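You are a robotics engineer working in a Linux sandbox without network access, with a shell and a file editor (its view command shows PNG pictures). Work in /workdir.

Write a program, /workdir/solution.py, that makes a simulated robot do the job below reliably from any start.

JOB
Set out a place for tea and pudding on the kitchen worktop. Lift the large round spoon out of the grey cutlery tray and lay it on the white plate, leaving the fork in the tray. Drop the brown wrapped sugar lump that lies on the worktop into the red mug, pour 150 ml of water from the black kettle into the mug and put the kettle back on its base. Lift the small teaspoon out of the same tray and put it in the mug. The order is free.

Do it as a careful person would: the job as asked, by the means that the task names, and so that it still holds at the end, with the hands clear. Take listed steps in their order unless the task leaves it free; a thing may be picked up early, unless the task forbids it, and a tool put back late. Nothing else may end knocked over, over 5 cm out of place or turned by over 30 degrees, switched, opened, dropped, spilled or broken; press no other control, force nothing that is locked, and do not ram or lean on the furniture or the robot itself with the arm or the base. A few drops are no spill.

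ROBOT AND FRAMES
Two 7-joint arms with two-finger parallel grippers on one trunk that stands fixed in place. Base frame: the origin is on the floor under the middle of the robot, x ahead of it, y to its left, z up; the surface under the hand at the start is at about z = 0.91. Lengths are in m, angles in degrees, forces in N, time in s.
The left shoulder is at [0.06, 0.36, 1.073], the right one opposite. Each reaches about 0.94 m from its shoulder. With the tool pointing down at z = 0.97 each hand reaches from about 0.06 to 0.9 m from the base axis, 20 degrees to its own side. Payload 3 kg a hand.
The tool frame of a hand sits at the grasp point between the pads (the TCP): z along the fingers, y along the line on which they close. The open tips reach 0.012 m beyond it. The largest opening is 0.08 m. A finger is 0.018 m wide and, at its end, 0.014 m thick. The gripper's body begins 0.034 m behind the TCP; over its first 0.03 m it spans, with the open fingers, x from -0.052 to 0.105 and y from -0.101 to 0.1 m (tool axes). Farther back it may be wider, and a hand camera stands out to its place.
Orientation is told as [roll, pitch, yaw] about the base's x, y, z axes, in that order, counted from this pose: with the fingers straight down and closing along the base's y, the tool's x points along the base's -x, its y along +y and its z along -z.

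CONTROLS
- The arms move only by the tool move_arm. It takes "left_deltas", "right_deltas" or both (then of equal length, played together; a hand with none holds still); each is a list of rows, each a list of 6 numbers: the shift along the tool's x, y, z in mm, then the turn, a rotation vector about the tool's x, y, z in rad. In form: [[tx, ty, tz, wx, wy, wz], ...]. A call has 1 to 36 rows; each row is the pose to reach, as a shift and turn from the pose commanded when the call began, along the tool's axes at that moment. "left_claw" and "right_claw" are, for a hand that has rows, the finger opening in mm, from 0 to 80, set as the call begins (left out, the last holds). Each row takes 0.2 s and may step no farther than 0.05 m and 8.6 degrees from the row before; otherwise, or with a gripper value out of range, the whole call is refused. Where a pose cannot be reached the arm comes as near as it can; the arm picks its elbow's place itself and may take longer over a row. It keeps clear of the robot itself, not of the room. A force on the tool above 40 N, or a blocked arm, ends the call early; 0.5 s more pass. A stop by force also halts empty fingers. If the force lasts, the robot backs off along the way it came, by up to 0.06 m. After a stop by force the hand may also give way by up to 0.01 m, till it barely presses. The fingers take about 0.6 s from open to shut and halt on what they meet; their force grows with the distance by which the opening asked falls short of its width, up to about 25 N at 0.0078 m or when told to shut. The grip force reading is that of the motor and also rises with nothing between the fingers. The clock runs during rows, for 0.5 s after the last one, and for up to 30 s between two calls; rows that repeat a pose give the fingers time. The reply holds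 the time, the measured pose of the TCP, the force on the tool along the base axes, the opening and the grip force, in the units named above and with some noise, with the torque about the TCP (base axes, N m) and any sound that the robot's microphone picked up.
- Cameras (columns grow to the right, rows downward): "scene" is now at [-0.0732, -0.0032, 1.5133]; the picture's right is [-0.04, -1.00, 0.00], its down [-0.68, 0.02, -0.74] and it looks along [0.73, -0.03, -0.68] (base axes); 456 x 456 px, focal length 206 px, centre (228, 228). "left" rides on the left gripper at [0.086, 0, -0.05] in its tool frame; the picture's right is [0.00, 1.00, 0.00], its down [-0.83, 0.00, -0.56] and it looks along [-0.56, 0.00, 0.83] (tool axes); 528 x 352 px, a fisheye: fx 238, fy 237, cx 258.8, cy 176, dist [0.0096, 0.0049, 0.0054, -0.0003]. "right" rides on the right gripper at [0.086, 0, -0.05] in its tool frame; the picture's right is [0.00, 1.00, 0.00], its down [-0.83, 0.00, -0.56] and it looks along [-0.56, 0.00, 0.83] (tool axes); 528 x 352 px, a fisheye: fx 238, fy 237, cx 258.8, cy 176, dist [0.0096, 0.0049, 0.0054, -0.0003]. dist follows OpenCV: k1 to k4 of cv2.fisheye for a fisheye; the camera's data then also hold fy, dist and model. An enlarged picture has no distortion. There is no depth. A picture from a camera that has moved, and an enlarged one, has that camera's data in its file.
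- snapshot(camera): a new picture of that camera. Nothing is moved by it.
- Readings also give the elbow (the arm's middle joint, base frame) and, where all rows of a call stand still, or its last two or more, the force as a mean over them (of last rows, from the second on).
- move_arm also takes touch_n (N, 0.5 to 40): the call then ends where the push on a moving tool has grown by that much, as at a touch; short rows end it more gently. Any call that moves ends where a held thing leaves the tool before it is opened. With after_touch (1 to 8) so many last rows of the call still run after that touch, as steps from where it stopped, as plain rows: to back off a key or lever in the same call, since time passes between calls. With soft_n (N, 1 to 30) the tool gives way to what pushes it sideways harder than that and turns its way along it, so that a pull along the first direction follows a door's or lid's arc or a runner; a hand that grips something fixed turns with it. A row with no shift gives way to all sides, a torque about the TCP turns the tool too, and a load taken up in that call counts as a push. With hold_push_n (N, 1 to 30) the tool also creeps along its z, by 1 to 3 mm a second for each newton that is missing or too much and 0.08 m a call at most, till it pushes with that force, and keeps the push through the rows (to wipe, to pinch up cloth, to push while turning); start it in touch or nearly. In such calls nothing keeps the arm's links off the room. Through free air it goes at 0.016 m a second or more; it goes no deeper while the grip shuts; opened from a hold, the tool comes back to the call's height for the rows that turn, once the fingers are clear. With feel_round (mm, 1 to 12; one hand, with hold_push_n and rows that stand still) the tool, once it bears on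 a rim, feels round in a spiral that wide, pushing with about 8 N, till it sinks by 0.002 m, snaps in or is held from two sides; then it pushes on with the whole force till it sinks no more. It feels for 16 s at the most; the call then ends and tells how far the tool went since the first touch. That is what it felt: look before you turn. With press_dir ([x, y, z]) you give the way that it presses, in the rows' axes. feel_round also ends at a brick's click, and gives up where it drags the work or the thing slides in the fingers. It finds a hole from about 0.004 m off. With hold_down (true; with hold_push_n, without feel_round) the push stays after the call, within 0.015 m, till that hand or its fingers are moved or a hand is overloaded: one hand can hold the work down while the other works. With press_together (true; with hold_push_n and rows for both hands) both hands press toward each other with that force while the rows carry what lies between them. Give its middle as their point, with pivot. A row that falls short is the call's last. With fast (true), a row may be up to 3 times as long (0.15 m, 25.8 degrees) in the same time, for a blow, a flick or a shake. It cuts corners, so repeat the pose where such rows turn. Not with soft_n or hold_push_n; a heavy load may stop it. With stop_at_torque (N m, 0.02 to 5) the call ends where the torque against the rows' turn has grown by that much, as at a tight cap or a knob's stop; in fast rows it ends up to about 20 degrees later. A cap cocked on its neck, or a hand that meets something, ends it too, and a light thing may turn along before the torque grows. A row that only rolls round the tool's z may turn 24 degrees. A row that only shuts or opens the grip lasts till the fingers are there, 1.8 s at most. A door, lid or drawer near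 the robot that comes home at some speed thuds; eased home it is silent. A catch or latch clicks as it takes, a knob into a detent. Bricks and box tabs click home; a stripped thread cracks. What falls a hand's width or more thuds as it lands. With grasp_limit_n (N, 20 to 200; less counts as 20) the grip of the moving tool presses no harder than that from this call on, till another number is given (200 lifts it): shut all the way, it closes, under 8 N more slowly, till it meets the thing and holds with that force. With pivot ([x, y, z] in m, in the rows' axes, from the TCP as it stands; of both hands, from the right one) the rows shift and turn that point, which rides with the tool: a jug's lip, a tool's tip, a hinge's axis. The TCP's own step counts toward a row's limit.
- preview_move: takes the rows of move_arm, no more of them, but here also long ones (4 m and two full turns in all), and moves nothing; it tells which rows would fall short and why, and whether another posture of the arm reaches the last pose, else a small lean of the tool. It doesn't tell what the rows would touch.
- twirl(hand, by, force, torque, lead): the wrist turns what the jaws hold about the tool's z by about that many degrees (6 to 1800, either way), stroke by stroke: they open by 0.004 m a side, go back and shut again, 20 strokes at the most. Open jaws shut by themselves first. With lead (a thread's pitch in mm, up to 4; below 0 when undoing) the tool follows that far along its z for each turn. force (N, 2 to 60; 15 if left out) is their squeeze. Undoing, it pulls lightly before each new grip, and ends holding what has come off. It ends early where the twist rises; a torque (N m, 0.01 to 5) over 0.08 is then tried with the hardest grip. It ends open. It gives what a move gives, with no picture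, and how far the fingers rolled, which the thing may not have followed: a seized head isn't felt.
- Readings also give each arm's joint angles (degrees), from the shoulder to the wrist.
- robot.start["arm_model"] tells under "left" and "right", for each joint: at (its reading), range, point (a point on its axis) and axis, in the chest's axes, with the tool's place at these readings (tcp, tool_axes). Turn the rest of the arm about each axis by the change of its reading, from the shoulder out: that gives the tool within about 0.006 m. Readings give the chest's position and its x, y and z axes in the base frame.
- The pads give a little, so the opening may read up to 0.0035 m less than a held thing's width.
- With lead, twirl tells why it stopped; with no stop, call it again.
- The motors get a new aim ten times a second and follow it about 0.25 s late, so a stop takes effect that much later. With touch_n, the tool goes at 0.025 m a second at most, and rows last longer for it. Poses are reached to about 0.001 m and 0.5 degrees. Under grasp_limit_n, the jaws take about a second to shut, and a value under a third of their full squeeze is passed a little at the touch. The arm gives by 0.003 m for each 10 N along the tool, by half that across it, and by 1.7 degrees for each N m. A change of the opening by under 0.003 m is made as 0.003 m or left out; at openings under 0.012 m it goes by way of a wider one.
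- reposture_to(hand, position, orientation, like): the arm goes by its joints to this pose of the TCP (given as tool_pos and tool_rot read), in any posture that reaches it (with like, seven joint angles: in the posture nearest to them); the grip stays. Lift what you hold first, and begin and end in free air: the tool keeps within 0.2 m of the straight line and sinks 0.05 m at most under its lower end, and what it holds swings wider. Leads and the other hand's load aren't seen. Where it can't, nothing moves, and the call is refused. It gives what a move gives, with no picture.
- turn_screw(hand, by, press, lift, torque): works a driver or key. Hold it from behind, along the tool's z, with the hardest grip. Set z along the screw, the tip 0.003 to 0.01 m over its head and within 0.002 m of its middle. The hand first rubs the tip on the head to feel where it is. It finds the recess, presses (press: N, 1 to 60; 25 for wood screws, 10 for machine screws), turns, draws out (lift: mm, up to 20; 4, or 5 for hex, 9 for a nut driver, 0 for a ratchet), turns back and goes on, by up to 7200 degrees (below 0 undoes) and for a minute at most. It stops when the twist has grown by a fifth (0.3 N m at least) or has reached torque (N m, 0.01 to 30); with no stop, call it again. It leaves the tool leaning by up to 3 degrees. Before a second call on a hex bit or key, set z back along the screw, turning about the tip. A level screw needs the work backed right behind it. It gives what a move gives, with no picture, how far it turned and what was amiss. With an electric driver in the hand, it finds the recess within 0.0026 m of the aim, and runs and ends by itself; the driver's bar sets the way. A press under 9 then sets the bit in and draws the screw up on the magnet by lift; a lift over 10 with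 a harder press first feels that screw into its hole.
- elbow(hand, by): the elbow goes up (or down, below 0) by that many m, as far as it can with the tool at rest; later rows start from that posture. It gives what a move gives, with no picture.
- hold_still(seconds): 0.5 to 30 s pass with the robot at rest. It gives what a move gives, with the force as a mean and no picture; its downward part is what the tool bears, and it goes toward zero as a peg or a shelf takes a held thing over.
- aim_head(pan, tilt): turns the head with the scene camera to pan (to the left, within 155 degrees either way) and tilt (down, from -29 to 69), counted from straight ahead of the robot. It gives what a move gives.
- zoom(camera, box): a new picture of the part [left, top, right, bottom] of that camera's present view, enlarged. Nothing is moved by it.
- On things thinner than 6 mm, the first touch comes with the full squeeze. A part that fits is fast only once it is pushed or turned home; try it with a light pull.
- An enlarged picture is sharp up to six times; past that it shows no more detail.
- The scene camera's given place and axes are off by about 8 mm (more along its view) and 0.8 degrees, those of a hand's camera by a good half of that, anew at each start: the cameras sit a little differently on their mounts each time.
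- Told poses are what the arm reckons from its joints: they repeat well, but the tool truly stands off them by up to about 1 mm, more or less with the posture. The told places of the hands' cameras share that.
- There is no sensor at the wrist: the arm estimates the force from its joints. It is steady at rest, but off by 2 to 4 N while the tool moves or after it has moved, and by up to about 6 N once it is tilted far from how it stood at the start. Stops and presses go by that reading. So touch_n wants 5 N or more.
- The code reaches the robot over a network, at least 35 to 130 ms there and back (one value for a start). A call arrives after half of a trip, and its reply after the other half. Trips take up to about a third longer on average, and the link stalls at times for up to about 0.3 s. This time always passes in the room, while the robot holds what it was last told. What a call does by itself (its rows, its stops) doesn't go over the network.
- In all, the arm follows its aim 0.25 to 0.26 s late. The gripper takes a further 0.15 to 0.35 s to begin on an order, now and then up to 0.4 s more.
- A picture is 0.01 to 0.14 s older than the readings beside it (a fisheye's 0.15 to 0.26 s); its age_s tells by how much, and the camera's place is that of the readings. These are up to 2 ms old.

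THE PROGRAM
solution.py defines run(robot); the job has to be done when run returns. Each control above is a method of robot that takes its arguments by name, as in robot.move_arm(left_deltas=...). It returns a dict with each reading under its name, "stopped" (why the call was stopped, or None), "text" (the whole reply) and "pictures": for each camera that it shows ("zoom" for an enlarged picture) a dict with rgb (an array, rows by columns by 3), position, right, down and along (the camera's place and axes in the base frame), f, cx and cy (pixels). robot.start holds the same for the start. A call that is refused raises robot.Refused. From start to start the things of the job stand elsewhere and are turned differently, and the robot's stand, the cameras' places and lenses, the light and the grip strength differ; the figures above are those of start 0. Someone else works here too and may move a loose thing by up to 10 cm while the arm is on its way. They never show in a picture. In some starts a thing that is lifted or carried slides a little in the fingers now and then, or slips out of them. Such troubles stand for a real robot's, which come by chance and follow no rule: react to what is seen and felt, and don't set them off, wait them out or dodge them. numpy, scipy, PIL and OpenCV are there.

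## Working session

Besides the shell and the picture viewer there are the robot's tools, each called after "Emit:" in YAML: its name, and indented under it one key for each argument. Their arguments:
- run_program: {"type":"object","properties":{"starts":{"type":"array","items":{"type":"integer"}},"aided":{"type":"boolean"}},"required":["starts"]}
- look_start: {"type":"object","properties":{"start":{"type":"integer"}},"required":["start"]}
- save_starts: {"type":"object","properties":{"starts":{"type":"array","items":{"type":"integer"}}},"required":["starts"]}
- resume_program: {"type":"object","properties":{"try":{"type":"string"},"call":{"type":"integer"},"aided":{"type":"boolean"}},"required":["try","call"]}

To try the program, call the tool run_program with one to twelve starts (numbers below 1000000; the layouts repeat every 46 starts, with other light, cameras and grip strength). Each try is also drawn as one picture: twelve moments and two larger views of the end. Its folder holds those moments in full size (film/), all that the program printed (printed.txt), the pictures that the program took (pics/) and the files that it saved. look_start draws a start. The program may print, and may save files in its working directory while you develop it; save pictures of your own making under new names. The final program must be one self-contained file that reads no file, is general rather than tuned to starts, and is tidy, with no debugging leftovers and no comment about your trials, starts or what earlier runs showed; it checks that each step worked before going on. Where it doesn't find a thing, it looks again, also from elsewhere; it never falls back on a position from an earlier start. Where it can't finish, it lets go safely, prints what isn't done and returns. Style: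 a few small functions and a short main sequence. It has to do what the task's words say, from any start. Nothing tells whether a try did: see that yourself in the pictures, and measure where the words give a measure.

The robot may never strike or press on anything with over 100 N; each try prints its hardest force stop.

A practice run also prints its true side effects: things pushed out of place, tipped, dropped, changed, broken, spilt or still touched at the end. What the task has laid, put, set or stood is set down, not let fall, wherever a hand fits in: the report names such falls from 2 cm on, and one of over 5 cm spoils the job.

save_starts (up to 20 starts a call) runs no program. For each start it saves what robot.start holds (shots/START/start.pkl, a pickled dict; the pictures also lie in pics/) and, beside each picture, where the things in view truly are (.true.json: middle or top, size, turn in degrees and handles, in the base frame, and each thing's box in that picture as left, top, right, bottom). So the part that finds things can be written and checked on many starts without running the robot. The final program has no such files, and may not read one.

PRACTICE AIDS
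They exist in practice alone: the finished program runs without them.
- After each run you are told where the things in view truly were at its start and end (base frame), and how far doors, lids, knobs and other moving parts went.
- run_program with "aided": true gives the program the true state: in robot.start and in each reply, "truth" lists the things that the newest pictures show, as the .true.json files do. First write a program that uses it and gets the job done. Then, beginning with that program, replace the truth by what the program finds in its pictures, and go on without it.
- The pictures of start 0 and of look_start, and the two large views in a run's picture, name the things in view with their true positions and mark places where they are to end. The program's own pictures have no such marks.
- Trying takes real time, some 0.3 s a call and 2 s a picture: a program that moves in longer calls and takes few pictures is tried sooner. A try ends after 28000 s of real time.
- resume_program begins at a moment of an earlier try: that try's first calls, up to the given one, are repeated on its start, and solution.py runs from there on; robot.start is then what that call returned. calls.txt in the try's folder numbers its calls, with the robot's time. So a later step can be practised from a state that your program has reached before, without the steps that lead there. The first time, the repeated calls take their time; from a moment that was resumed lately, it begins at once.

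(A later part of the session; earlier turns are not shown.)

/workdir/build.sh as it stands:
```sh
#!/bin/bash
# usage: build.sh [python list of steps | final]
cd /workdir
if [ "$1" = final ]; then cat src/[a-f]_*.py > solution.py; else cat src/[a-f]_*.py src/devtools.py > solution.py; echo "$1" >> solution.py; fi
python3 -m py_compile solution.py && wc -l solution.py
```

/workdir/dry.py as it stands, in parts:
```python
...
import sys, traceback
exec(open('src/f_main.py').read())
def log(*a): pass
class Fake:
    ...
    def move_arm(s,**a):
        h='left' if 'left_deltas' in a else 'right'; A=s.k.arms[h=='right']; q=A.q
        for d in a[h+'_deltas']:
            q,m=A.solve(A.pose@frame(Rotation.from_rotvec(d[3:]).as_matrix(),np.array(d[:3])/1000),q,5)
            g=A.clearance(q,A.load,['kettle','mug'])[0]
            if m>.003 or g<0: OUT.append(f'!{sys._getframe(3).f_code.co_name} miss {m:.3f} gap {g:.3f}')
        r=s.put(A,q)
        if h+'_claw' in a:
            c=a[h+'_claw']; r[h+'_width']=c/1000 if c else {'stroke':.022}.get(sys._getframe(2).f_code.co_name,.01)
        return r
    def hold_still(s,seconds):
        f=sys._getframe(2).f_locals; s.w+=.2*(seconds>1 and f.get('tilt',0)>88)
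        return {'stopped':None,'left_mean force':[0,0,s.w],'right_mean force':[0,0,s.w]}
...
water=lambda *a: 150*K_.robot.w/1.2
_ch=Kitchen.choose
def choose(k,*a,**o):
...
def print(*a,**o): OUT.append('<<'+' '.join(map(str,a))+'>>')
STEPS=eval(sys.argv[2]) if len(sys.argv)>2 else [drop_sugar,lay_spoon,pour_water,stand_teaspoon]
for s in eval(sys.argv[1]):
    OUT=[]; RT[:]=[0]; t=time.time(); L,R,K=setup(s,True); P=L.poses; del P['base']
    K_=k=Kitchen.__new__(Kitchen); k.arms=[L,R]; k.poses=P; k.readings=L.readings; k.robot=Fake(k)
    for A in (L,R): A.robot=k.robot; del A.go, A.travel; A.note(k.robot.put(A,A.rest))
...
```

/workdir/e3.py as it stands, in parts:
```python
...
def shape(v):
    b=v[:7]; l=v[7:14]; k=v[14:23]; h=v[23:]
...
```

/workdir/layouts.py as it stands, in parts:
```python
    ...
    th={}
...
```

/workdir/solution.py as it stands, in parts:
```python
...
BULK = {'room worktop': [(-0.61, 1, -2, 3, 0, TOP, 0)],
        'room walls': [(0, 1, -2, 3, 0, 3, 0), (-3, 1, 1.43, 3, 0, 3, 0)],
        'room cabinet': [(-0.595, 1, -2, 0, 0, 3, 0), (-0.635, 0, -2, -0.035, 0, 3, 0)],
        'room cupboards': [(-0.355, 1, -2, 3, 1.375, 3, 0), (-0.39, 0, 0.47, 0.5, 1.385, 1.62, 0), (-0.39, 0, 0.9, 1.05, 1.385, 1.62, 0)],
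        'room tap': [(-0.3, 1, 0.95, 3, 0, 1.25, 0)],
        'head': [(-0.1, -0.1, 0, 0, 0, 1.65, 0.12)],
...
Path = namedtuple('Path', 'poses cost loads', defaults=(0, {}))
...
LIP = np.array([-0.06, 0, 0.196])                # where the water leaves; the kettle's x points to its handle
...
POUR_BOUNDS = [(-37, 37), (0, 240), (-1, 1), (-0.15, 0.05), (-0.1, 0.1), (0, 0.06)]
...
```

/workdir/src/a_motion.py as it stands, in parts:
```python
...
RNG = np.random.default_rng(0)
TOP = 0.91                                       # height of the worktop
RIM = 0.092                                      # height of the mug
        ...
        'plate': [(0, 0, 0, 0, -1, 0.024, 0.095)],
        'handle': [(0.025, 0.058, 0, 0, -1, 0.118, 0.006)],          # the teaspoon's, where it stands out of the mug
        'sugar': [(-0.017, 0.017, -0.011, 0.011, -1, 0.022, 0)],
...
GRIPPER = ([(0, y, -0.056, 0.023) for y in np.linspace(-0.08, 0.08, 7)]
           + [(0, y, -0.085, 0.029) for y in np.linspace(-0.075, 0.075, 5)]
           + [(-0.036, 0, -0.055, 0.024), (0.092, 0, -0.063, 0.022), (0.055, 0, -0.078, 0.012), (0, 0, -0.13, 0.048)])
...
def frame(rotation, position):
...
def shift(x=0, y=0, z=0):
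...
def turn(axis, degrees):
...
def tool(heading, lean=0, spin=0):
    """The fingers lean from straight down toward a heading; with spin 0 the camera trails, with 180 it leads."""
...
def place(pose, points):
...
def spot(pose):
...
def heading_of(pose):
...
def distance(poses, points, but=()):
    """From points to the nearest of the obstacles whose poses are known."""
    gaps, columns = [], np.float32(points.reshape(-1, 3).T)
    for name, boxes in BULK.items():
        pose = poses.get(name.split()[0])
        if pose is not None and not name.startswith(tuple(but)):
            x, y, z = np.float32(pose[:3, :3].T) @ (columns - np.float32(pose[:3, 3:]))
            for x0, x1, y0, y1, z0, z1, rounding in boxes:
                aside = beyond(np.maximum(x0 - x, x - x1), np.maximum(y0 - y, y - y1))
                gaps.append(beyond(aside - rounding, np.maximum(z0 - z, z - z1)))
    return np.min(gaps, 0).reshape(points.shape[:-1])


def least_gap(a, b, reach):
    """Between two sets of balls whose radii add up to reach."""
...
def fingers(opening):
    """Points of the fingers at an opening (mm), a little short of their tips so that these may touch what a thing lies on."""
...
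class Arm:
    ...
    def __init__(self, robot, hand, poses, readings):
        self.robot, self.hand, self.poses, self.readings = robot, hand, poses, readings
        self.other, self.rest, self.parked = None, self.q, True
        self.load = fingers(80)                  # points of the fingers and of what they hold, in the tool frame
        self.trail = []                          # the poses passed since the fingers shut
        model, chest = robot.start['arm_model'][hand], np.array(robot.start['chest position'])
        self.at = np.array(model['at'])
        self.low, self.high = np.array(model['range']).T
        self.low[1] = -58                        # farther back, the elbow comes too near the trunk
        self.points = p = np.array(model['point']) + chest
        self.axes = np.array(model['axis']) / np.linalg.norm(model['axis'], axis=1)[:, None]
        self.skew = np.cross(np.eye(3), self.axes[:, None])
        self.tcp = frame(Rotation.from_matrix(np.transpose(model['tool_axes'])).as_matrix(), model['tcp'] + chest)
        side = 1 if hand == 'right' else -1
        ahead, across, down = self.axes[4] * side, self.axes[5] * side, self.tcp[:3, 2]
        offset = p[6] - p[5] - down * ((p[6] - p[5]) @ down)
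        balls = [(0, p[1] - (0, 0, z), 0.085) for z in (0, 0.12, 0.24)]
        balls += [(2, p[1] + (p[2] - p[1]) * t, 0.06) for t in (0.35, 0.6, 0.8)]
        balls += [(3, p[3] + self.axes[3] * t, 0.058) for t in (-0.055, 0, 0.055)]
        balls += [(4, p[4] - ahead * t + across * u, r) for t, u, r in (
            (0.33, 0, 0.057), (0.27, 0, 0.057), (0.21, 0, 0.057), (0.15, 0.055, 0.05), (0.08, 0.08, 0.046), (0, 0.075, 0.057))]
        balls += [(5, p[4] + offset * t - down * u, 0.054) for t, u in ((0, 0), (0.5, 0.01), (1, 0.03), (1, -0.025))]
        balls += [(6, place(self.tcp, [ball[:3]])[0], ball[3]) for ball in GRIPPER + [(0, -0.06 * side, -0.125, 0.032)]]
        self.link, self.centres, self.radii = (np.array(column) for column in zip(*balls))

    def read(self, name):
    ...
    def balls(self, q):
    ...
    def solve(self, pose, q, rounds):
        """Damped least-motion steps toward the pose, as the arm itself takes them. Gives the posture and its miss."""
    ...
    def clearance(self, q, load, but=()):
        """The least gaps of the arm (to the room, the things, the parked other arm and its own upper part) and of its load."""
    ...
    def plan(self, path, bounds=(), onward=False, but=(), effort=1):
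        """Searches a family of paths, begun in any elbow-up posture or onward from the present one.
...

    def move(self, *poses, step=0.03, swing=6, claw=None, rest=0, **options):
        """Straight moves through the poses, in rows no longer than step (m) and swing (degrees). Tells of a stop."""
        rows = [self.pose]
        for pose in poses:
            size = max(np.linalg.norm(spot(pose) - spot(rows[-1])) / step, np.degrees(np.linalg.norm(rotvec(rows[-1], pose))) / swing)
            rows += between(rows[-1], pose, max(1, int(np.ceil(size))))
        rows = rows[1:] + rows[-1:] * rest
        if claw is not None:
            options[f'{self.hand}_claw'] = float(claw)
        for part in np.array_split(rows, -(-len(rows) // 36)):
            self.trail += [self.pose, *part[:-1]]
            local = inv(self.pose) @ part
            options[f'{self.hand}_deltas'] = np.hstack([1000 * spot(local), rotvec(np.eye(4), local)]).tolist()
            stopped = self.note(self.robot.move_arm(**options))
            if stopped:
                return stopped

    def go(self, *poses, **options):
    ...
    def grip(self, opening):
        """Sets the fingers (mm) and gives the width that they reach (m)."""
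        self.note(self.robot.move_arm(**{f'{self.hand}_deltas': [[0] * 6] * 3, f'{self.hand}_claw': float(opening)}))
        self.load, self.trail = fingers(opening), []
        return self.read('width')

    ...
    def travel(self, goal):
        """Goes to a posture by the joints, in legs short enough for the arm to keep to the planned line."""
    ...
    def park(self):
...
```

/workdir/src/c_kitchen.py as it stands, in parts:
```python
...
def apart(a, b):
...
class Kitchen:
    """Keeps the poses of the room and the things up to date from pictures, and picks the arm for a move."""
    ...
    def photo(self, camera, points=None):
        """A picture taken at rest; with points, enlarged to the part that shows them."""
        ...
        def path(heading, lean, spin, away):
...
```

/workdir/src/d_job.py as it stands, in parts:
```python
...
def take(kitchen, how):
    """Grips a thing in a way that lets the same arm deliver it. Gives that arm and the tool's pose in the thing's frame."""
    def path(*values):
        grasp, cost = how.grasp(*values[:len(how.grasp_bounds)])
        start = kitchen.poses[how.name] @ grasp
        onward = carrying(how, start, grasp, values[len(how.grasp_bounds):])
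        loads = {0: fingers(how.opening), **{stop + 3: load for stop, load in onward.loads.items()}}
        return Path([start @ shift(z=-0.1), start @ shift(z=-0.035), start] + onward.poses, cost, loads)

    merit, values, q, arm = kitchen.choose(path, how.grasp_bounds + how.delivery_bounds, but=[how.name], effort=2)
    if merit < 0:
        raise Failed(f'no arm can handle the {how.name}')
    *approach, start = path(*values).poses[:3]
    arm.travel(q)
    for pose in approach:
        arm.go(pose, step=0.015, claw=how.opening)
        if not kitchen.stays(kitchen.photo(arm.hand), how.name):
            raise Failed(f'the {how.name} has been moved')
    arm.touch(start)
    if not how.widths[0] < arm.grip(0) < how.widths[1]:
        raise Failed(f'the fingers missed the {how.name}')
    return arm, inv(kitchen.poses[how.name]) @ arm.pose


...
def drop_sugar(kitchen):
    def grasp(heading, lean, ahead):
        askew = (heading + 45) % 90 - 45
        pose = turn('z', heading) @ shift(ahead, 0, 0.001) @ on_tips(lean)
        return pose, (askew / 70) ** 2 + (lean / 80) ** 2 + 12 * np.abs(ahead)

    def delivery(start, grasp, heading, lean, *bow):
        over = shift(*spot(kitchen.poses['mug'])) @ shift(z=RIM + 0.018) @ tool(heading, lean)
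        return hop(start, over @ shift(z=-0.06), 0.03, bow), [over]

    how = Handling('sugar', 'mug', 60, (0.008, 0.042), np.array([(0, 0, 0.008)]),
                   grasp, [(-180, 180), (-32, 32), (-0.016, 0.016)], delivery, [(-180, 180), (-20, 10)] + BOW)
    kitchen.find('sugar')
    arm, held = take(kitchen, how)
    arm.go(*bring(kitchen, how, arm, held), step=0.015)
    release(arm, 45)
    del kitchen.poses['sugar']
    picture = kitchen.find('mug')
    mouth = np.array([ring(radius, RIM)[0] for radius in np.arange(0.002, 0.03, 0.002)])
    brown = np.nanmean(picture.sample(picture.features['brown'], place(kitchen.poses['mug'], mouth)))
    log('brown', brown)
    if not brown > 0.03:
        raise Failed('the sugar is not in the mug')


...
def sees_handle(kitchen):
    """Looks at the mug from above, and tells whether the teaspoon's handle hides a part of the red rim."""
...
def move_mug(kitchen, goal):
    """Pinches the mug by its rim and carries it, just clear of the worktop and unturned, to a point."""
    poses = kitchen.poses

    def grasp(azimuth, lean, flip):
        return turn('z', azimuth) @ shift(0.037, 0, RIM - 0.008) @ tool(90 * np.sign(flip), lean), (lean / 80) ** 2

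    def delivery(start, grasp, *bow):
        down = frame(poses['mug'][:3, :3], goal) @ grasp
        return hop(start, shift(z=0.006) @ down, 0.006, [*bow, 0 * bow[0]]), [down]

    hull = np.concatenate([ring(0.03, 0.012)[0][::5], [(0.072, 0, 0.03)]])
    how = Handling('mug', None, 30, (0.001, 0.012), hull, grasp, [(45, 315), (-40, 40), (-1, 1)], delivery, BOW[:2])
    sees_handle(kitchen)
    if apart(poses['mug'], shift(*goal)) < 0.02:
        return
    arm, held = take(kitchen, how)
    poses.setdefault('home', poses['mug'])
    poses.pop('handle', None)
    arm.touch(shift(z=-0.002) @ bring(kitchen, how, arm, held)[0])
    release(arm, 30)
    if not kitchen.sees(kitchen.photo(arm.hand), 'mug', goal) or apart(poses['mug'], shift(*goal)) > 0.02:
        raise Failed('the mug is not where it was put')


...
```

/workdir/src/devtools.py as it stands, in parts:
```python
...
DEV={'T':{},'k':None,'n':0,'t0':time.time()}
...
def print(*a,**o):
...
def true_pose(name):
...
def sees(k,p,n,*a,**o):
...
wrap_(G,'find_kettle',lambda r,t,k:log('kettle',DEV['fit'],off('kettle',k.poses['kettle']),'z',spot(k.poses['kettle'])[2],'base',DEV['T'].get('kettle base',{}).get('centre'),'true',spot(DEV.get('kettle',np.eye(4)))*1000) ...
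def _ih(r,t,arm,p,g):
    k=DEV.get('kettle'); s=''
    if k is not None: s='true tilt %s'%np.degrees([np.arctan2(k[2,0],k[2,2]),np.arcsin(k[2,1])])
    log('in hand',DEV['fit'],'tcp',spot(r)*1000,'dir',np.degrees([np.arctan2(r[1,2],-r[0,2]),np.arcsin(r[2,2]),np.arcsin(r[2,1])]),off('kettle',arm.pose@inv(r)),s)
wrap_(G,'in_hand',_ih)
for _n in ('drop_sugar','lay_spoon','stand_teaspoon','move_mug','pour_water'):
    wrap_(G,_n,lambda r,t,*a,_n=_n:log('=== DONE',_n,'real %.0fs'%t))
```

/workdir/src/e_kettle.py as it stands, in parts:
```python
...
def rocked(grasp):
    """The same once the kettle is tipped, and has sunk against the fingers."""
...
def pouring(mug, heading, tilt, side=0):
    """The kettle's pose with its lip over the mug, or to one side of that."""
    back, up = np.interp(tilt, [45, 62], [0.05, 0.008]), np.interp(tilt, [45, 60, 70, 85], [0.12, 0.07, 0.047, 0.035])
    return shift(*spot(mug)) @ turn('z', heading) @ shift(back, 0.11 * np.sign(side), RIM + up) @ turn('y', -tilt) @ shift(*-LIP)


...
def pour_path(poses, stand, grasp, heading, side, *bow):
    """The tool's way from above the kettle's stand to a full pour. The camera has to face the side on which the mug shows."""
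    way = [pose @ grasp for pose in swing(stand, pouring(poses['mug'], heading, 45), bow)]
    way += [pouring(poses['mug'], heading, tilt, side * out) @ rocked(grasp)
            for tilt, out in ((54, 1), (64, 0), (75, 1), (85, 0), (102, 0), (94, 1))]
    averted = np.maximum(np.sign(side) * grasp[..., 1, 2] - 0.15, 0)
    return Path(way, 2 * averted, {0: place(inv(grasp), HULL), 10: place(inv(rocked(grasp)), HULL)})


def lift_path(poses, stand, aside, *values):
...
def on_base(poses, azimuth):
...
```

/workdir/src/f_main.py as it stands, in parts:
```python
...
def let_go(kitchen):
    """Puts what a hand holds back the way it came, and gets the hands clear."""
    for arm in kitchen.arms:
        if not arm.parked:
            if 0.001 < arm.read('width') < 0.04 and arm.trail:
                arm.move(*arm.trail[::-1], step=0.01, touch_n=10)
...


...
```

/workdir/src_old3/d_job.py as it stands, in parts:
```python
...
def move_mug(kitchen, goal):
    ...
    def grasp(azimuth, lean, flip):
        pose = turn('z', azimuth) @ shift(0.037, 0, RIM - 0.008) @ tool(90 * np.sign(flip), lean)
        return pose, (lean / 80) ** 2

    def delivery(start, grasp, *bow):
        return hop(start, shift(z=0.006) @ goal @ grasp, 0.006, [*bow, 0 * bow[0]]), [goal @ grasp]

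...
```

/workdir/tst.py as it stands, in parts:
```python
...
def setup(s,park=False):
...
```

```bash
cd /workdir && python3 - <<'E'
s=open('src/a_motion.py').read()
s=s.replace("(0.025, 0.058, 0, 0, -1, 0.118, 0.006)","(0.03, 0.055, 0, 0, 0.09, 0.117, 0.006)")
s=s.replace("self.trail = []                          # the poses passed since the fingers shut","self.trail = None                        # the poses passed since the fingers shut")
s=s.replace("""            self.trail += [self.pose, *part[:-1]]
""","""            if self.trail is not None:
                self.trail += [self.pose, *part[:-1]]
""")
s=s.replace("self.load, self.trail = fingers(opening), []","self.load, self.trail = fingers(opening), None if opening else []")
open('src/a_motion.py','w').write(s)
s=open('src/f_main.py').read()
s=s.replace("if 0.001 < arm.read('width') < 0.04 and arm.trail:","if arm.trail and arm.read('width') > 0.001:")
open('src/f_main.py','w').write(s)
s=open('src/d_job.py').read()
s=s.replace("""    arm.travel(q)
    for pose in approach:
        arm.go(pose, step=0.015, claw=how.opening)
""","""    arm.travel(q)
    arm.grip(how.opening)
    for pose in approach:
        arm.go(pose, step=0.015)
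""")
s=s.replace("""    if not kitchen.sees(kitchen.photo(arm.hand), 'mug', goal) or apart(poses['mug'], shift(*goal)) > 0.02:
""","""    poses['mug'] = frame(poses['mug'][:3, :3], goal)
    sees_handle(kitchen)
    if apart(poses['mug'], shift(*goal)) > 0.02:
""")
open('src/d_job.py','w').write(s)
s=open('src/a_motion.py').read()
s=s.replace("""    def move(self, *poses, step=0.03, swing=6, claw=None, rest=0, **options):""","""    def move(self, *poses, step=0.03, swing=6, rest=0, **options):""").replace("""        if claw is not None:
            options[f'{self.hand}_claw'] = float(claw)
""","")
open('src/a_motion.py','w').write(s)

s=open('src/devtools.py').read()
s=s.replace("def _ih(r,t,arm,p,g):","def _ih(r,t,arm,p,g,*a):")
s=s.replace("""    log('in hand',DEV['fit'],""","""    if k is not None and true_pose('mug') is not None: s+=' lip %s'%((place(k,[LIP])[0]-spot(true_pose('mug')))*1000)
    b=DEV['T'].get('kettle base',{}).get('centre')
    if k is not None and b and np.linalg.norm(spot(k)-b)<.1: s+=' on base %s'%((spot(k)-b)*1000)
    log('in hand',DEV['fit'],""")
s=s.replace("""for _n in ('drop_sugar','lay_spoon','stand_teaspoon','move_mug','pour_water'):""","""_stays=Kitchen.stays
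def stays(k,p,n):
    DEV.pop('scan',None); r=_stays(k,p,n); sc=DEV.pop('scan'); log('stays',n,r,max(sc[:len(sc)//2]),max(sc[len(sc)//2:])); return r
Kitchen.stays=stays
for _n in ('drop_sugar','lay_spoon','stand_teaspoon','fetch_mug','return_mug','pour_water'):""")
open('src/devtools.py','w').write(s)

s=open('dry.py').read()
old=s[s.index("    def hold_still"):s.index("_ch=Kitchen.choose")]
new='''def sees(k,p,name,near=None,reach=0): return True
Kitchen.sees=sees; Kitchen.stays=sees
class Pic:
    features={'brown':0,'red':0}
    def sample(s,f,p):
        r=np.ones(p.shape[:-1]); n=sys._getframe(1).f_code.co_name
        if n=='sees_handle' and K_.tea is not None:
            i=int((K_.tea-heading_of(K_.poses['mug']))%360//2); r=np.roll(np.r_[np.zeros((6,3)),r[6:]],i-3,0)
        return r
Kitchen.photo=lambda *a:Pic()
def survey(k):
    for a in k.arms: a.park()
Kitchen.survey=survey
fit=lambda p,n,pose,*a,**o:(pose,1)
def in_hand(arm,p,g,slide=0):
    if sys._getframe(1).f_code.co_name=='pour_water': return BAR@turn('z',YAW)@inv(BAR)@g
    return rocked(K_.g) if sys._getframe(1).f_code.co_name=='pour' else g
_pour=pour
def pour(k,arm,g,*a): k.g=g; _pour(k,arm,g,*a)
water=lambda *a: max(0,27*(sys._getframe(1).f_locals['tilt']-90))
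_rel=release
def release(arm,*a):
    n=sys._getframe(1).f_code.co_name
    if n=='stand_teaspoon': K_.tea=np.degrees(np.arctan2(-arm.pose[1,2],-arm.pose[0,2]))
    if n=='lay_spoon': K_.laid=1
    _rel(arm,*a)
locate=lambda *a:(None,K_.laid)
def log(*a):
    if a[0]=='pour plan': OUT.append('pour:%.2f'%a[1])
'''
s=s.replace(old,new).replace("[drop_sugar,lay_spoon,pour_water,stand_teaspoon]","[fetch_mug,pour_water,drop_sugar,stand_teaspoon,return_mug,lay_spoon]")
s=s.replace("k.robot=Fake(k)","k.robot=Fake(k); k.tea=None; k.laid=0; YAW=RNG.uniform(-10,10)").replace("{'stroke':.022}.get","{'stroke':.022,'seize_kettle':0}.get")
open('dry.py','w').write(s)
E
export OMP_NUM_THREADS=1 OPENBLAS_NUM_THREADS=1; (timeout 550 python3 dry.py '[0,1,3,6,8,12]' > mine/a.txt 2>&1 &  timeout 550 python3 dry.py '[16,17,21,27,36,45]' > mine/b.txt 2>&1; wait); cat mine/a.txt mine/b.txt | cut -c1-900
```

```text
<string>:211: UserWarning: Gimbal lock detected. Setting third angle to zero since it is not possible to uniquely determine all angles.
<string>:346: UserWarning: Gimbal lock detected. Setting third angle to zero since it is not possible to uniquely determine all angles.
<string>:296: UserWarning: Gimbal lock detected. Setting third angle to zero since it is not possible to uniquely determine all angles.
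<string>:278: UserWarning: Gimbal lock detected. Setting third angle to zero since it is not possible to uniquely determine all angles.
0 move_mug:r1.52 turn_kettle:r1.54 stroke:r1.27 stroke:l1.55 seize_kettle:r1.54 pour:1.57 drop_sugar:l1.35 stand_teaspoon:l1.37 move_mug:r-0.01 <<return_mug: no arm can handle the mug>> <<not done: return_mug>> lay_spoon:l1.36 | legs 123 4506 worst 0.009 60s route 7 max 0.8
1 move_mug:l1.49 turn_kettle:r1.46 stroke:l1.17 seize_kettle:r1.46 pour:1.30 drop_sugar:r1.34 stand_teaspoon:r1.37 move_mug:r1.30 lay_spoon:r1.37 | legs 100 3399 worst 0.009 40s route 3 max 0.4
3 move_mug:r1.39 turn_kettle:r1.51 stroke:r1.28 stroke:r1.56 seize_kettle:r1.52 pour:1.51 drop_sugar:r1.50 stand_teaspoon:l1.37 move_mug:l-0.02 <<return_mug: no arm can handle the mug>> move_mug:r-0.01 move_mug:r-0.03 <<not done: return_mug>> lay_spoon:l1.37 | legs 93 3338 worst 0.032 60s route 3 max 0.5
6 move_mug:l1.54 turn_kettle:l1.45 stroke:l1.27 stroke:l1.57 seize_kettle:l1.51 pour:1.56 drop_sugar:l1.28 stand_teaspoon:l1.28 move_mug:l1.41 lay_spoon:l1.36 | legs 72 2499 worst 0.008 55s route 1 max 0.1
8 move_mug:r1.52 turn_kettle:r1.54 stroke:r1.15 stroke:l1.55 seize_kettle:r1.53 pour:1.48 drop_sugar:r1.44 stand_teaspoon:r1.36 move_mug:r1.38 lay_spoon:l1.36 | legs 83 3103 worst 0.017 56s route 2 max 0.2
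12 move_mug:r1.49 turn_kettle:r-0.02 <<pour_water: no arm can pour>> turn_kettle:r-0.04 <<not done: pour_water>> drop_sugar:r0.97 stand_teaspoon:r1.32 move_mug:r1.10 lay_spoon:l1.36 | legs 121 3905 worst 0.018 68s route 6 max 0.9
<string>:211: UserWarning: Gimbal lock detected. Setting third angle to zero since it is not possible to uniquely determine all angles.
<string>:346: UserWarning: Gimbal lock detected. Setting third angle to zero since it is not possible to uniquely determine all angles.
<string>:296: UserWarning: Gimbal lock detected. Setting third angle to zero since it is not possible to uniquely determine all angles.
<string>:278: UserWarning: Gimbal lock detected. Setting third angle to zero since it is not possible to uniquely determine all angles.
16 move_mug:r1.55 turn_kettle:r1.51 stroke:r1.31 stroke:r1.57 seize_kettle:r1.53 pour:1.57 drop_sugar:l0.98 stand_teaspoon:l1.34 move_mug:r1.41 lay_spoon:l1.37 | legs 105 3985 worst 0.015 47s route 5 max 0.8
17 move_mug:r1.29 turn_kettle:r1.47 stroke:r1.02 stroke:r1.39 stroke:r1.57 seize_kettle:r1.47 pour:1.19 drop_sugar:r1.47 stand_teaspoon:r1.37 move_mug:r1.24 lay_spoon:r1.37 | legs 81 2744 worst 0.019 44s route 1 max 0.3
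21 move_mug:r1.57 turn_kettle:r1.47 stroke:l1.09 stroke:l1.56 seize_kettle:r1.48 pour:1.50 drop_sugar:r1.52 stand_teaspoon:r1.38 move_mug:l1.29 lay_spoon:l1.37 | legs 88 2945 worst 0.015 43s route 2 max 0.3
27 move_mug:r1.57 turn_kettle:r1.49 stroke:l1.11 stroke:l1.57 seize_kettle:r1.48 pour:1.31 drop_sugar:r1.51 stand_teaspoon:r1.38 move_mug:r1.36 lay_spoon:l1.36 | legs 86 2970 worst 0.010 56s route 2 max 0.3
36 move_mug:r1.30 turn_kettle:r1.51 stroke:r1.13 stroke:r1.57 seize_kettle:r1.51 pour:1.50 drop_sugar:r1.25 stand_teaspoon:r1.38 move_mug:r1.27 lay_spoon:r1.36 | legs 72 2683 worst 0.012 56s route 1 max 0.1
45 move_mug:r1.05 turn_kettle:l1.45 stroke:l-0.06 <<pour_water: no arm can turn the kettle>> turn_kettle:l1.46 stroke:l-0.05 turn_kettle:l1.42 stroke:l-0.09 <<not done: pour_water>> drop_sugar:l1.15 stand_teaspoon:l1.24 <<stand_teaspoon: the teaspoon has no free way>> stand_teaspoon:l-0.04 <<stand_teaspoon: no arm can handle the teaspoon>> !attempt miss 0.000 gap -0.003 <<not done: stand_teaspoon>> move_mug:r1.07 !release miss 0.004 gap 0.013 lay_spoon:l1.36 | legs 107 4451 worst -0.003 92s route 2 max 0.1
```

```bash
cd /workdir && python3 - <<'E'
s=open('src/a_motion.py').read()
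s=s.replace("gaps, columns = [], np.float32(points.reshape(-1, 3).T)","columns = np.float32(points.reshape(-1, 3).T)\n    gaps = [np.ones_like(columns[0])]")
open('src/a_motion.py','w').write(s)
s=open('src/d_job.py').read()
s=s.replace("""        return turn('z', azimuth) @ shift(0.037, 0, RIM - 0.008) @ tool(90 * np.sign(flip), lean), (lean / 80) ** 2
""","""        pose = turn('z', azimuth) @ shift(0.037, 0, RIM - 0.008) @ tool(90 * np.sign(flip), lean)
        hand = np.array(GRIPPER + [(0, y, -0.015, 0.015) for y in (-0.025, 0.025)])
        gaps = distance(riding, place(poses['mug'] @ pose, hand[:, :3])) - hand[:, 3]
        return pose, (lean / 80) ** 2 + 60 * np.maximum(0.012 - gaps.min(-1), 0)
""")
s=s.replace("""    arm, held = take(kitchen, how)
    poses.setdefault('home', poses['mug'])
    poses.pop('handle', None)
""","""    riding = {'handle': poses.pop('handle', None)}
    arm, held = take(kitchen, how)
    poses.setdefault('home', poses['mug'])
""")
open('src/d_job.py','w').write(s)
E
cat tst.py | head -40; cat > v13.py <<'E'
exec(open('tst.py').read().split("if __name__")[0])
import warnings; warnings.simplefilter('ignore')
for s in eval(sys.argv[1]):
    L,R,K=setup(s,True); P=L.poses; P['base']=P['kettle']; room=P['room']; out=''
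    for x,y in ((-.5,.3),(-.5,.2),(-.42,.2),(-.42,.12),(-.35,.15),(-.54,.15)):
        P['mug']=frame(P['mug'][:3,:3],spot(room@shift(x,y,TOP)))
        free=distance(P,place(P['mug'],[(0,0,.01)]),['room worktop','mug'])[0]
        r=max([(*A.plan(lambda t,*v:lift_path(P,on_base(P,t),*v),[(90,300),(-30,30)]+POUR_BOUNDS,but=['kettle'],effort=3)[:2],A.hand) for A in (L,R)],key=lambda a:a[0])
        print(s,(x,y),'free %.3f'%free,r[2],'%.2f'%r[0],r[1][:4].round(1),flush=True)
E
export OMP_NUM_THREADS=1 OPENBLAS_NUM_THREADS=1; (timeout 550 python3 v13.py '[12,1]' > mine/a.txt 2>&1 &  timeout 550 python3 v13.py '[31,40]' > mine/b.txt 2>&1; wait); cat mine/a.txt mine/b.txt | cut -c1-900
```

```text
import geo, types, time, numpy as np
from layouts import truth
import study
for f in ('a_motion','b_vision','c_kitchen','d_job','e_kettle'): exec(open(f'src/{f}.py').read())
np.set_printoptions(suppress=True,precision=3,linewidth=220)
def setup(s,park=False):
    st=geo.start(s); o,K=geo.kframe(s); K=frame(K,o); robot=types.SimpleNamespace(start=st); sp={'room':K@shift(.18,-.374),'head':np.eye(4)}; rd=dict(st)
    L,R=Arm(robot,'left',sp,rd),Arm(robot,'right',sp,rd); L.other,R.other=R,L
    if park:
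        T=truth(s); at=lambda n,z=TOP:shift(*T[n]['centre'][:2],z)@turn('z',T[n]['yaw'])
        sp.update(mug=shift(*study.mugof(s)[:2],TOP)@turn('z',T['mug']['yaw']),sugar=at('wrapped sugar lump'),plate=at('side plate'),tray=K@shift(-.26,.315,TOP),spoon=K@shift(-.26,.26,.914),teaspoon=K@shift(-.26,.35,.914),kettle=K@shift(z=SEAT)@turn('z',-78),base=K@shift(z=SEAT))
        for A in (L,R):
            A.go=lambda *a,**o:None; A.travel=lambda q,A=A: rd.update({f'{A.hand}_joint angles':q}); A.clear_out()
    return L,R,K
def fake(s):
    L,R,K=setup(s,True); k=Kitchen.__new__(Kitchen); k.arms=[L,R]; k.poses=L.poses; k.readings=L.readings; k.find=lambda *a:None; k.K=K
    return k
Traceback (most recent call last):
  File "/workdir/v13.py", line 3, in <module>
    for s in eval(sys.argv[1]):
                  ^^^
NameError: name 'sys' is not defined. Did you forget to import 'sys'?
Traceback (most recent call last):
  File "/workdir/v13.py", line 3, in <module>
    for s in eval(sys.argv[1]):
                  ^^^
NameError: name 'sys' is not defined. Did you forget to import 'sys'?
```

```bash
cd /workdir && sed -i 's/^import warnings;/import sys,warnings;/' v13.py; export OMP_NUM_THREADS=1 OPENBLAS_NUM_THREADS=1; (timeout 550 python3 v13.py '[12,1]' > mine/a.txt 2>&1 &  timeout 550 python3 v13.py '[31,40]' > mine/b.txt 2>&1; wait); cat mine/a.txt mine/b.txt | cut -c1-900
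```

```text
12 (-0.5, 0.3) free 0.028 right 1.27 [135.5  -8.5  99.1  -0.6]
12 (-0.5, 0.2) free 0.123 right -0.03 [148.3  -7.2 101.8  -1. ]
12 (-0.42, 0.2) free 0.128 right -0.03 [144.    2.1  90.6   0.3]
12 (-0.42, 0.12) free 0.056 right -0.04 [143.8   1.4 100.7   0.6]
12 (-0.35, 0.15) free 0.129 right -0.04 [134.6 -20.6  92.5   0.4]
12 (-0.54, 0.15) free 0.094 right -0.03 [156.5   4.4  98.6  -0.3]
1 (-0.5, 0.3) free 0.055 right 1.48 [147.    8.2  95.4   0.7]
1 (-0.5, 0.2) free 0.155 right 1.34 [150.2  -8.5 122.9  -1. ]
1 (-0.42, 0.2) free 0.126 right 1.40 [124.   -6.9  92.9   0.7]
1 (-0.42, 0.12) free 0.060 right -0.04 [156.9 -16.2  83.3   0.4]
1 (-0.35, 0.15) free 0.058 right 1.27 [125.7 -26.   91.6   0.4]
1 (-0.54, 0.15) free 0.150 right 1.29 [154.2   4.4 110.7  -0.4]
31 (-0.5, 0.3) free 0.005 right -0.03 [135.6  -7.  100.9  -0.6]
31 (-0.5, 0.2) free 0.102 right -0.03 [134.6  -6.8  96.   -1. ]
31 (-0.42, 0.2) free 0.104 right -0.03 [132.2   1.7  89.7   1. ]
31 (-0.42, 0.12) free 0.120 right -0.04 [133.3   3.4  95.1   0.5]
31 (-0.35, 0.15) free 0.051 right -0.03 [130.  -20.6  92.4   0.4]
31 (-0.54, 0.15) free 0.150 right -0.03 [152.1   2.9  88.2  -0.3]
40 (-0.5, 0.3) free 0.055 right 1.48 [147.2   7.8  94.7   0.6]
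40 (-0.5, 0.2) free 0.114 right 1.34 [153.5  -8.6 124.2  -0.8]
40 (-0.42, 0.2) free 0.048 right 1.40 [116.7  -6.9  93.    0.3]
40 (-0.42, 0.12) free 0.029 right -0.05 [151.4  -9.1  86.8   0.1]
40 (-0.35, 0.15) free 0.010 right 1.25 [123.6 -24.8  91.8   0.1]
40 (-0.54, 0.15) free 0.142 right 1.35 [128.9   0.7 103.8  -0.5]
```

```bash
cd /workdir && cat > v14.py <<'E'
exec(open('tst.py').read().split("if __name__")[0])
import sys,warnings; warnings.simplefilter('ignore')
def explain(A,path,q,but):
    load=A.load
    for i,pose in enumerate(path.poses):
        (q,miss),load=A.solve(pose,q,4),path.loads.get(i,load); b=A.balls(q)
        room=distance(A.poses,b[3:],but)-A.radii[3:]; far,near=np.sum(A.link<6),np.sum(A.link<4)
        oth=least_gap(b,A.other.balls(A.other.rest),A.radii[:,None]+A.other.radii); own=least_gap(b[far:],b[:near],A.radii[far:,None]+A.radii[:near])
        which=min(BULK,key=lambda n:(distance(A.poses,b[3:],[m for m in BULK if m!=n and not n.startswith(m)]+list(but))-A.radii[3:]).min())
        print(i,q.round(),'miss %.3f room %.3f %s link %d other %.3f own %.3f load %.3f'%(miss,room.min(),which,A.link[3:][room.argmin()],oth,own,A.clearance(q,load,but)[1]))
if __name__=='__main__':
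  for s in eval(sys.argv[1]):
    L,R,K=setup(s,True); P=L.poses; P['base']=P['kettle']; room=P['room']; print('room',spot(room),heading_of(room),R.low,R.high)
    P['mug']=frame(P['mug'][:3,:3],spot(room@shift(-.52,.22,TOP)))
    f=lambda t,*v:lift_path(P,on_base(P,t),*v)
    for A in (R,L):
        m,v,q=A.plan(f,[(90,300),(-30,30)]+POUR_BOUNDS,but=['kettle'],effort=6); print(A.hand,m,v); explain(A,f(*v),q,['kettle'])
E
export OMP_NUM_THREADS=1 OPENBLAS_NUM_THREADS=1; python3 v14.py '[31]'
```

```text
room [ 0.84  -0.609  0.   ] 0.0 [-164.  -58. -164.    6. -164.  -33. -209.] [164.  99. 164. 174. 164. 179. 119.]
right -0.03283667992572273 [137.819  -0.557  98.018  -0.207  -0.059  -0.061   0.044]
0 [ 21.   8.  29. 132. -92.  94. -41.] miss 0.000 room 0.083 tray link 5 other 0.309 own 0.321 load 0.149
1 [ 16.   8.  25. 131. -98.  87. -42.] miss 0.000 room 0.082 tray link 5 other 0.378 own 0.345 load 0.145
2 [ 15.   2.  25. 130. -96.  84. -48.] miss 0.000 room 0.126 room cupboards link 6 other 0.380 own 0.348 load 0.050
3 [ 16.  -7.  26. 137. -88.  87. -49.] miss 0.000 room 0.114 room cupboards link 6 other 0.358 own 0.296 load 0.059
4 [ 18. -15.  27. 142. -79.  89. -51.] miss 0.000 room 0.107 room cupboards link 6 other 0.342 own 0.251 load 0.064
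5 [ 21. -23.  28. 146. -70.  91. -55.] miss 0.000 room 0.110 room cupboards link 6 other 0.331 own 0.215 load 0.046
6 [ 24. -28.  29. 147. -61.  95. -58.] miss 0.000 room 0.109 head link 4 other 0.326 own 0.190 load 0.014
7 [ 25. -32.  29. 146. -53.  99. -60.] miss 0.000 room 0.089 head link 4 other 0.325 own 0.174 load 0.008
8 [ 26. -33.  29. 143. -46. 102. -61.] miss 0.000 room 0.073 head link 4 other 0.330 own 0.169 load 0.027
9 [ 27. -34.  28. 140. -38. 105. -60.] miss 0.000 room 0.063 head link 4 other 0.309 own 0.171 load 0.048
10 [ 26. -35.  26. 136. -31. 106. -59.] miss 0.000 room 0.060 head link 4 other 0.298 own 0.177 load 0.042
11 [ 26. -37.  24. 135. -23. 106. -57.] miss 0.000 room 0.063 head link 4 other 0.301 own 0.182 load 0.041
12 [ 23. -29.   8. 130. -19.  88. -66.] miss 0.000 room 0.004 room cupboards link 5 other 0.416 own 0.240 load 0.034
13 [ 25. -54.   3. 146. -12.  91. -71.] miss 0.000 room 0.113 room cupboards link 6 other 0.429 own 0.138 load 0.033
14 [ 24. -36.  -8. 136.  -9.  80. -79.] miss 0.000 room 0.018 room cupboards link 5 other 0.507 own 0.221 load 0.048
15 [ 22. -58. -12. 148.  -5.  89. -82.] miss 0.006 room 0.098 room cupboards link 6 other 0.532 own 0.134 load 0.027
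16 [ 21. -58. -26. 145.   1.  91. -91.] miss 0.006 room 0.088 room cupboards link 6 other 0.550 own 0.147 load 0.039
17 [ 28. -39. -24. 134.   0.  81. -89.] miss 0.000 room 0.001 room cupboards link 5 other 0.550 own 0.227 load 0.055
left -0.06745528305080246 [192.859  27.763 156.011  -0.349  -0.046   0.014   0.02 ]
0 [  40.   28.   26.  105. -127.   66.  -46.] miss 0.000 room 0.076 mug link 6 other 0.137 own 0.391 load 0.136
1 [  38.   36.   24.   92. -130.   61.  -50.] miss 0.000 room 0.085 mug link 6 other 0.183 own 0.397 load 0.145
2 [  37.   31.   26.   91. -126.   57.  -55.] miss 0.000 room 0.126 room cupboards link 6 other 0.174 own 0.397 load 0.050
3 [  38.   24.   28.  101. -125.   58.  -51.] miss 0.000 room 0.125 mug link 6 other 0.146 own 0.398 load 0.051
4 [  39.   18.   30.  109. -123.   58.  -49.] miss 0.000 room 0.115 head link 3 other 0.117 own 0.399 load 0.048
5 [  40.   12.   33.  114. -119.   55.  -49.] miss 0.000 room 0.109 head link 3 other 0.101 own 0.401 load 0.048
6 [  41.    8.   36.  117. -114.   51.  -49.] miss 0.000 room 0.084 head link 4 other 0.072 own 0.402 load 0.020
7 [  42.    4.   38.  118. -107.   45.  -51.] miss 0.000 room 0.054 head link 5 other 0.055 own 0.401 load 0.006
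8 [ 42.   2.  39. 117. -99.  39. -56.] miss 0.000 room 0.031 head link 5 other 0.052 own 0.400 load 0.011
9 [ 42.   1.  40. 116. -88.  32. -63.] miss 0.000 room 0.023 head link 5 other 0.049 own 0.398 load 0.037
10 [ 42.   2.  40. 114. -73.  27. -76.] miss 0.000 room 0.023 head link 4 other 0.045 own 0.396 load 0.056
11 [ 42.   4.  42. 111. -52.  25. -93.] miss 0.000 room -0.002 head link 4 other 0.050 own 0.398 load 0.092
12 [  42.   -9.   32.  123.   11.   28. -143.] miss 0.025 room -0.002 head link 4 other 0.142 own 0.403 load 0.061
13 [  43.   17.   38.   94.   -8.   41. -126.] miss 0.000 room 0.060 head link 4 other 0.070 own 0.403 load 0.037
14 [  26.    7.   43.  103.   16.   51. -145.] miss 0.000 room 0.084 room cupboards link 5 other 0.117 own 0.401 load 0.064
15 [  41.   35.   44.   68.   -2.   66. -127.] miss 0.000 room 0.106 room cupboards link 5 other 0.031 own 0.373 load 0.031
16 [  46.   51.   43.   40.    1.   87. -123.] miss 0.020 room 0.021 room cupboards link 5 other -0.002 own 0.331 load 0.032
17 [  23.   28.   49.   78.    9.   74. -135.] miss 0.000 room 0.009 room cupboards link 5 other 0.052 own 0.366 load 0.069
```

```bash
cd /workdir && python3 - <<'E'
s=open('src/e_kettle.py').read()
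s=s.replace("""    return shift(*spot(mug)) @ turn('z', heading) @ shift(back, 0.11 * np.sign(side), RIM + up) @ turn('y', -tilt) @ shift(*-LIP)""",
"""    aside = 0.065 * np.sign(side) + 0.045 * side
    return shift(*spot(mug)) @ turn('z', heading) @ shift(back, aside, RIM + up) @ turn('y', -tilt) @ shift(*-LIP)""")
s=s.replace("return Path(way, 2 * averted, ","return Path(way, 2 * averted + (1 - np.abs(side)) / 5, ")
open('src/e_kettle.py','w').write(s)
E
export OMP_NUM_THREADS=1 OPENBLAS_NUM_THREADS=1; (timeout 550 python3 -W ignore dry.py '[0,3,12,31]' > mine/a.txt 2>&1 &  timeout 550 python3 -W ignore dry.py '[42,40,2,4]' > mine/b.txt 2>&1; wait); cat mine/a.txt mine/b.txt | cut -c1-700; ./build.sh 'STEPS=[fetch_mug,pour_water,drop_sugar,stand_teaspoon,return_mug,lay_spoon]'
```

```text
0 move_mug:r1.52 turn_kettle:r1.54 stroke:r1.26 stroke:r1.55 seize_kettle:r1.54 pour:1.57 drop_sugar:l1.37 stand_teaspoon:l1.38 move_mug:r0.95 lay_spoon:l1.36 | legs 100 3913 worst 0.029 62s route 7 max 1.1
3 move_mug:l1.37 turn_kettle:r1.43 stroke:r1.25 stroke:r1.57 seize_kettle:l1.45 pour:1.45 drop_sugar:l1.50 stand_teaspoon:l1.37 move_mug:l0.68 lay_spoon:l1.37 | legs 95 3837 worst 0.005 61s route 8 max 2.7
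12 move_mug:l1.50 turn_kettle:r1.21 stroke:r0.96 stroke:r1.55 seize_kettle:r1.25 pour:1.17 drop_sugar:l1.25 stand_teaspoon:r1.31 move_mug:r1.49 lay_spoon:l1.36 | legs 119 4297 worst 0.006 62s route 8 max 1.4
31 move_mug:r1.26 turn_kettle:r1.17 stroke:r1.00 stroke:r1.37 stroke:r1.56 seize_kettle:r1.18 pour:-0.00 <<pour_water: the kettle has no free way>> turn_kettle:r1.18 seize_kettle:r1.13 turn_kettle:r1.16 stroke:r1.57 seize_kettle:r1.19 turn_kettle:r0.96 seize_kettle:r0.87 <<not done: pour_water>> drop_sugar:r1.46 stand_teaspoon:r1.28 move_mug:r0.93 lay_spoon:l1.36 | legs 245 8613 worst 0.022 124s route 15 max 0.8
42 move_mug:r1.34 turn_kettle:r1.36 stroke:r0.84 stroke:r1.18 stroke:l1.56 seize_kettle:r1.39 pour:-0.00 <<pour_water: the kettle has no free way>> stroke:r1.56 seize_kettle:r1.35 pour:1.42 drop_sugar:r1.50 stand_teaspoon:r1.33 move_mug:r1.30 lay_spoon:l1.36 | legs 123 4536 worst 0.016 82s route 4 max 0.6
40 move_mug:r1.51 turn_kettle:r1.45 stroke:l1.01 stroke:l1.56 seize_kettle:r1.36 pour:1.38 drop_sugar:r1.48 stand_teaspoon:r1.37 move_mug:l1.51 lay_spoon:r1.37 | legs 97 3312 worst 0.011 57s route 3 max 1.2
2 move_mug:r1.53 turn_kettle:r1.54 stroke:r1.31 stroke:r1.57 seize_kettle:r1.53 pour:1.57 drop_sugar:r1.30 stand_teaspoon:r1.37 move_mug:r1.51 lay_spoon:r1.36 | legs 129 4909 worst 0.028 70s route 16 max 2.1
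4 move_mug:r1.57 turn_kettle:r1.47 stroke:r1.01 stroke:r1.54 seize_kettle:r1.48 pour:1.51 drop_sugar:r1.22 stand_teaspoon:r1.36 move_mug:r1.55 lay_spoon:l1.37 | legs 81 3210 worst 0.010 52s route 2 max 0.2
1243 solution.py
```

Emit:
run_program:
  starts: [0,3]
  aided: true

```text
start 0: the program ran to its end; ended at 871 s after 403 calls; force stops 0; side effects: none; picture: runs/027_start0/film.png
truly, at the start (base frame, m): spoon middle [0.6, 0.225, 0.917], turned 0.0 degrees; side plate middle [0.606, 0.036, 0.921], turned 86.0 degrees; wrapped sugar lump middle [0.443, -0.183, 0.916], turned 79.0 degrees; mug middle [0.684, -0.275, 0.956], turned 120.0 degrees; kettle middle [0.866, -0.064, 1.03], turned -78.0 degrees; teaspoon middle [0.6, 0.315, 0.917], turned 0.0 degrees; spoon tray middle [0.6, 0.28, 0.925], turned 90.0 degrees
truly, at the end (base frame, m): spoon middle [0.589, 0.041, 0.933], turned -18.0 degrees; side plate middle [0.606, 0.036, 0.921], turned 86.0 degrees; mug middle [0.682, -0.28, 0.956], turned 123.0 degrees; kettle middle [0.839, -0.019, 1.03], turned 149.0 degrees; kettle base top [0.86, -0.035, 0.927], turned 0.0 degrees; teaspoon middle [0.683, -0.29, 0.971], turned -45.0 degrees
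truly, parts that move: drinks cupboard door turns from 0 (shut) to 105 (open) degrees: 0 at the start, 0 to 0 on the way, 0 at the end; plate cupboard door turns from 0 (shut) to 95 (open) degrees: 0 at the start, 0 to 0 on the way, 0 at the end; kettle lid turns from 0 (shut) to 82 (open) degrees: -0 at the start, -0 to -0 on the way, -0 at the end; kettle switch turns from 0 (shut) to 14 (open) degrees: 0 at the start, 0 to 0 on the way, 0 at the end; cutlery drawer slides from 0 (shut) to 420 (open) mm: 0 at the start, 0 to 0 on the way, 0 at the end; portion drawer slides from 0 (shut) to 420 (open) mm: 0 at the start, 0 to 0 on the way, 0 at the end; dishwasher start key slides from 0 (shut) to 3 (open) mm: -0 at the start, -0 to -0 on the way, -0 at the end; dishwasher rinse key slides from 0 (shut) to 3 (open) mm: -0 at the start, -0 to -0 on the way, -0 at the end
solution.py:1085: UserWarning: Gimbal lock detected. Setting third angle to zero since it is not possible to uniquely determine all angles.
  arm, grasp = seize_kettle(kitchen)
pour_water: the mug has been moved
pour_water: the mug has been moved
pour_water: stopped in row 8 (left hand): the force on the tool changed by as much as was asked; the commanded pose now lies on the row's line, as far along as the tool got
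pour_water: stopped in row 8 (right hand): the force on the tool changed by as much as was asked; the commanded pose now lies on the row's line, as far along as the tool got
not done: pour_water

start 3: the program ran to its end; ended at 920 s after 462 calls; force stops 0; side effects: cutlery was dropped, not set down; spoon was let fall 5 cm into its place; picture: runs/027_start3/film.png
truly, at the start (base frame, m): spoon middle [0.6, 0.325, 0.917], turned 0.0 degrees; side plate middle [0.632, 0.149, 0.921], turned 86.0 degrees; wrapped sugar lump middle [0.604, -0.182, 0.916], turned -59.0 degrees; mug middle [0.697, -0.254, 0.956], turned -117.0 degrees; kettle middle [0.866, 0.036, 1.03], turned -78.0 degrees; teaspoon middle [0.6, 0.415, 0.917], turned 0.0 degrees; spoon tray middle [0.6, 0.38, 0.925], turned 90.0 degrees; kettle lid middle [0.861, 0.061, 1.136], turned to -0.0 degrees (shut 0.0, open 82.0); fork middle [0.6, 0.465, 0.917], turned 0.0 degrees; kettle switch middle [0.78, -0.007, 0.948], turned to 0.0 degrees (shut 0.0, open 14.0)
truly, at the end (base frame, m): spoon middle [0.605, 0.249, 0.913], turned -3.0 degrees; side plate middle [0.632, 0.149, 0.921], turned 86.0 degrees; mug middle [0.705, -0.254, 0.956], turned -107.0 degrees; kettle middle [0.83, 0.07, 1.03], turned 171.0 degrees; teaspoon middle [0.708, -0.248, 0.98], turned 77.0 degrees
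truly, parts that move: kettle lid turns from 0 (shut) to 82 (open) degrees: -0 at the start, -0 to -0 on the way, -0 at the end; kettle switch turns from 0 (shut) to 14 (open) degrees: 0 at the start, 0 to 0 on the way, 0 at the end; drinks cupboard door turns from 0 (shut) to 105 (open) degrees: 0 at the start, 0 to 0 on the way, 0 at the end; cutlery drawer slides from 0 (shut) to 420 (open) mm: 0 at the start, 0 to 0 on the way, 0 at the end; portion drawer slides from 0 (shut) to 420 (open) mm: 0 at the start, 0 to 0 on the way, 0 at the end; dishwasher start key slides from 0 (shut) to 3 (open) mm: -0 at the start, -0 to -0 on the way, -0 at the end; dishwasher rinse key slides from 0 (shut) to 3 (open) mm: -0 at the start, -0 to -0 on the way, -0 at the end; plate cupboard door turns from 0 (shut) to 95 (open) degrees: 0 at the start, 0 to 0 on the way, 0 at the end
solution.py:1085: UserWarning: Gimbal lock detected. Setting third angle to zero since it is not possible to uniquely determine all angles.
  arm, grasp = seize_kettle(kitchen)
return_mug: no arm can handle the mug
lay_spoon: the spoon has been moved
lay_spoon: stopped in row 11 (left hand): the held thing left the tool; the commanded pose is now the measured one
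lay_spoon: no arm can handle the spoon
lay_spoon: no arm can handle the spoon
not done: lay_spoon
```

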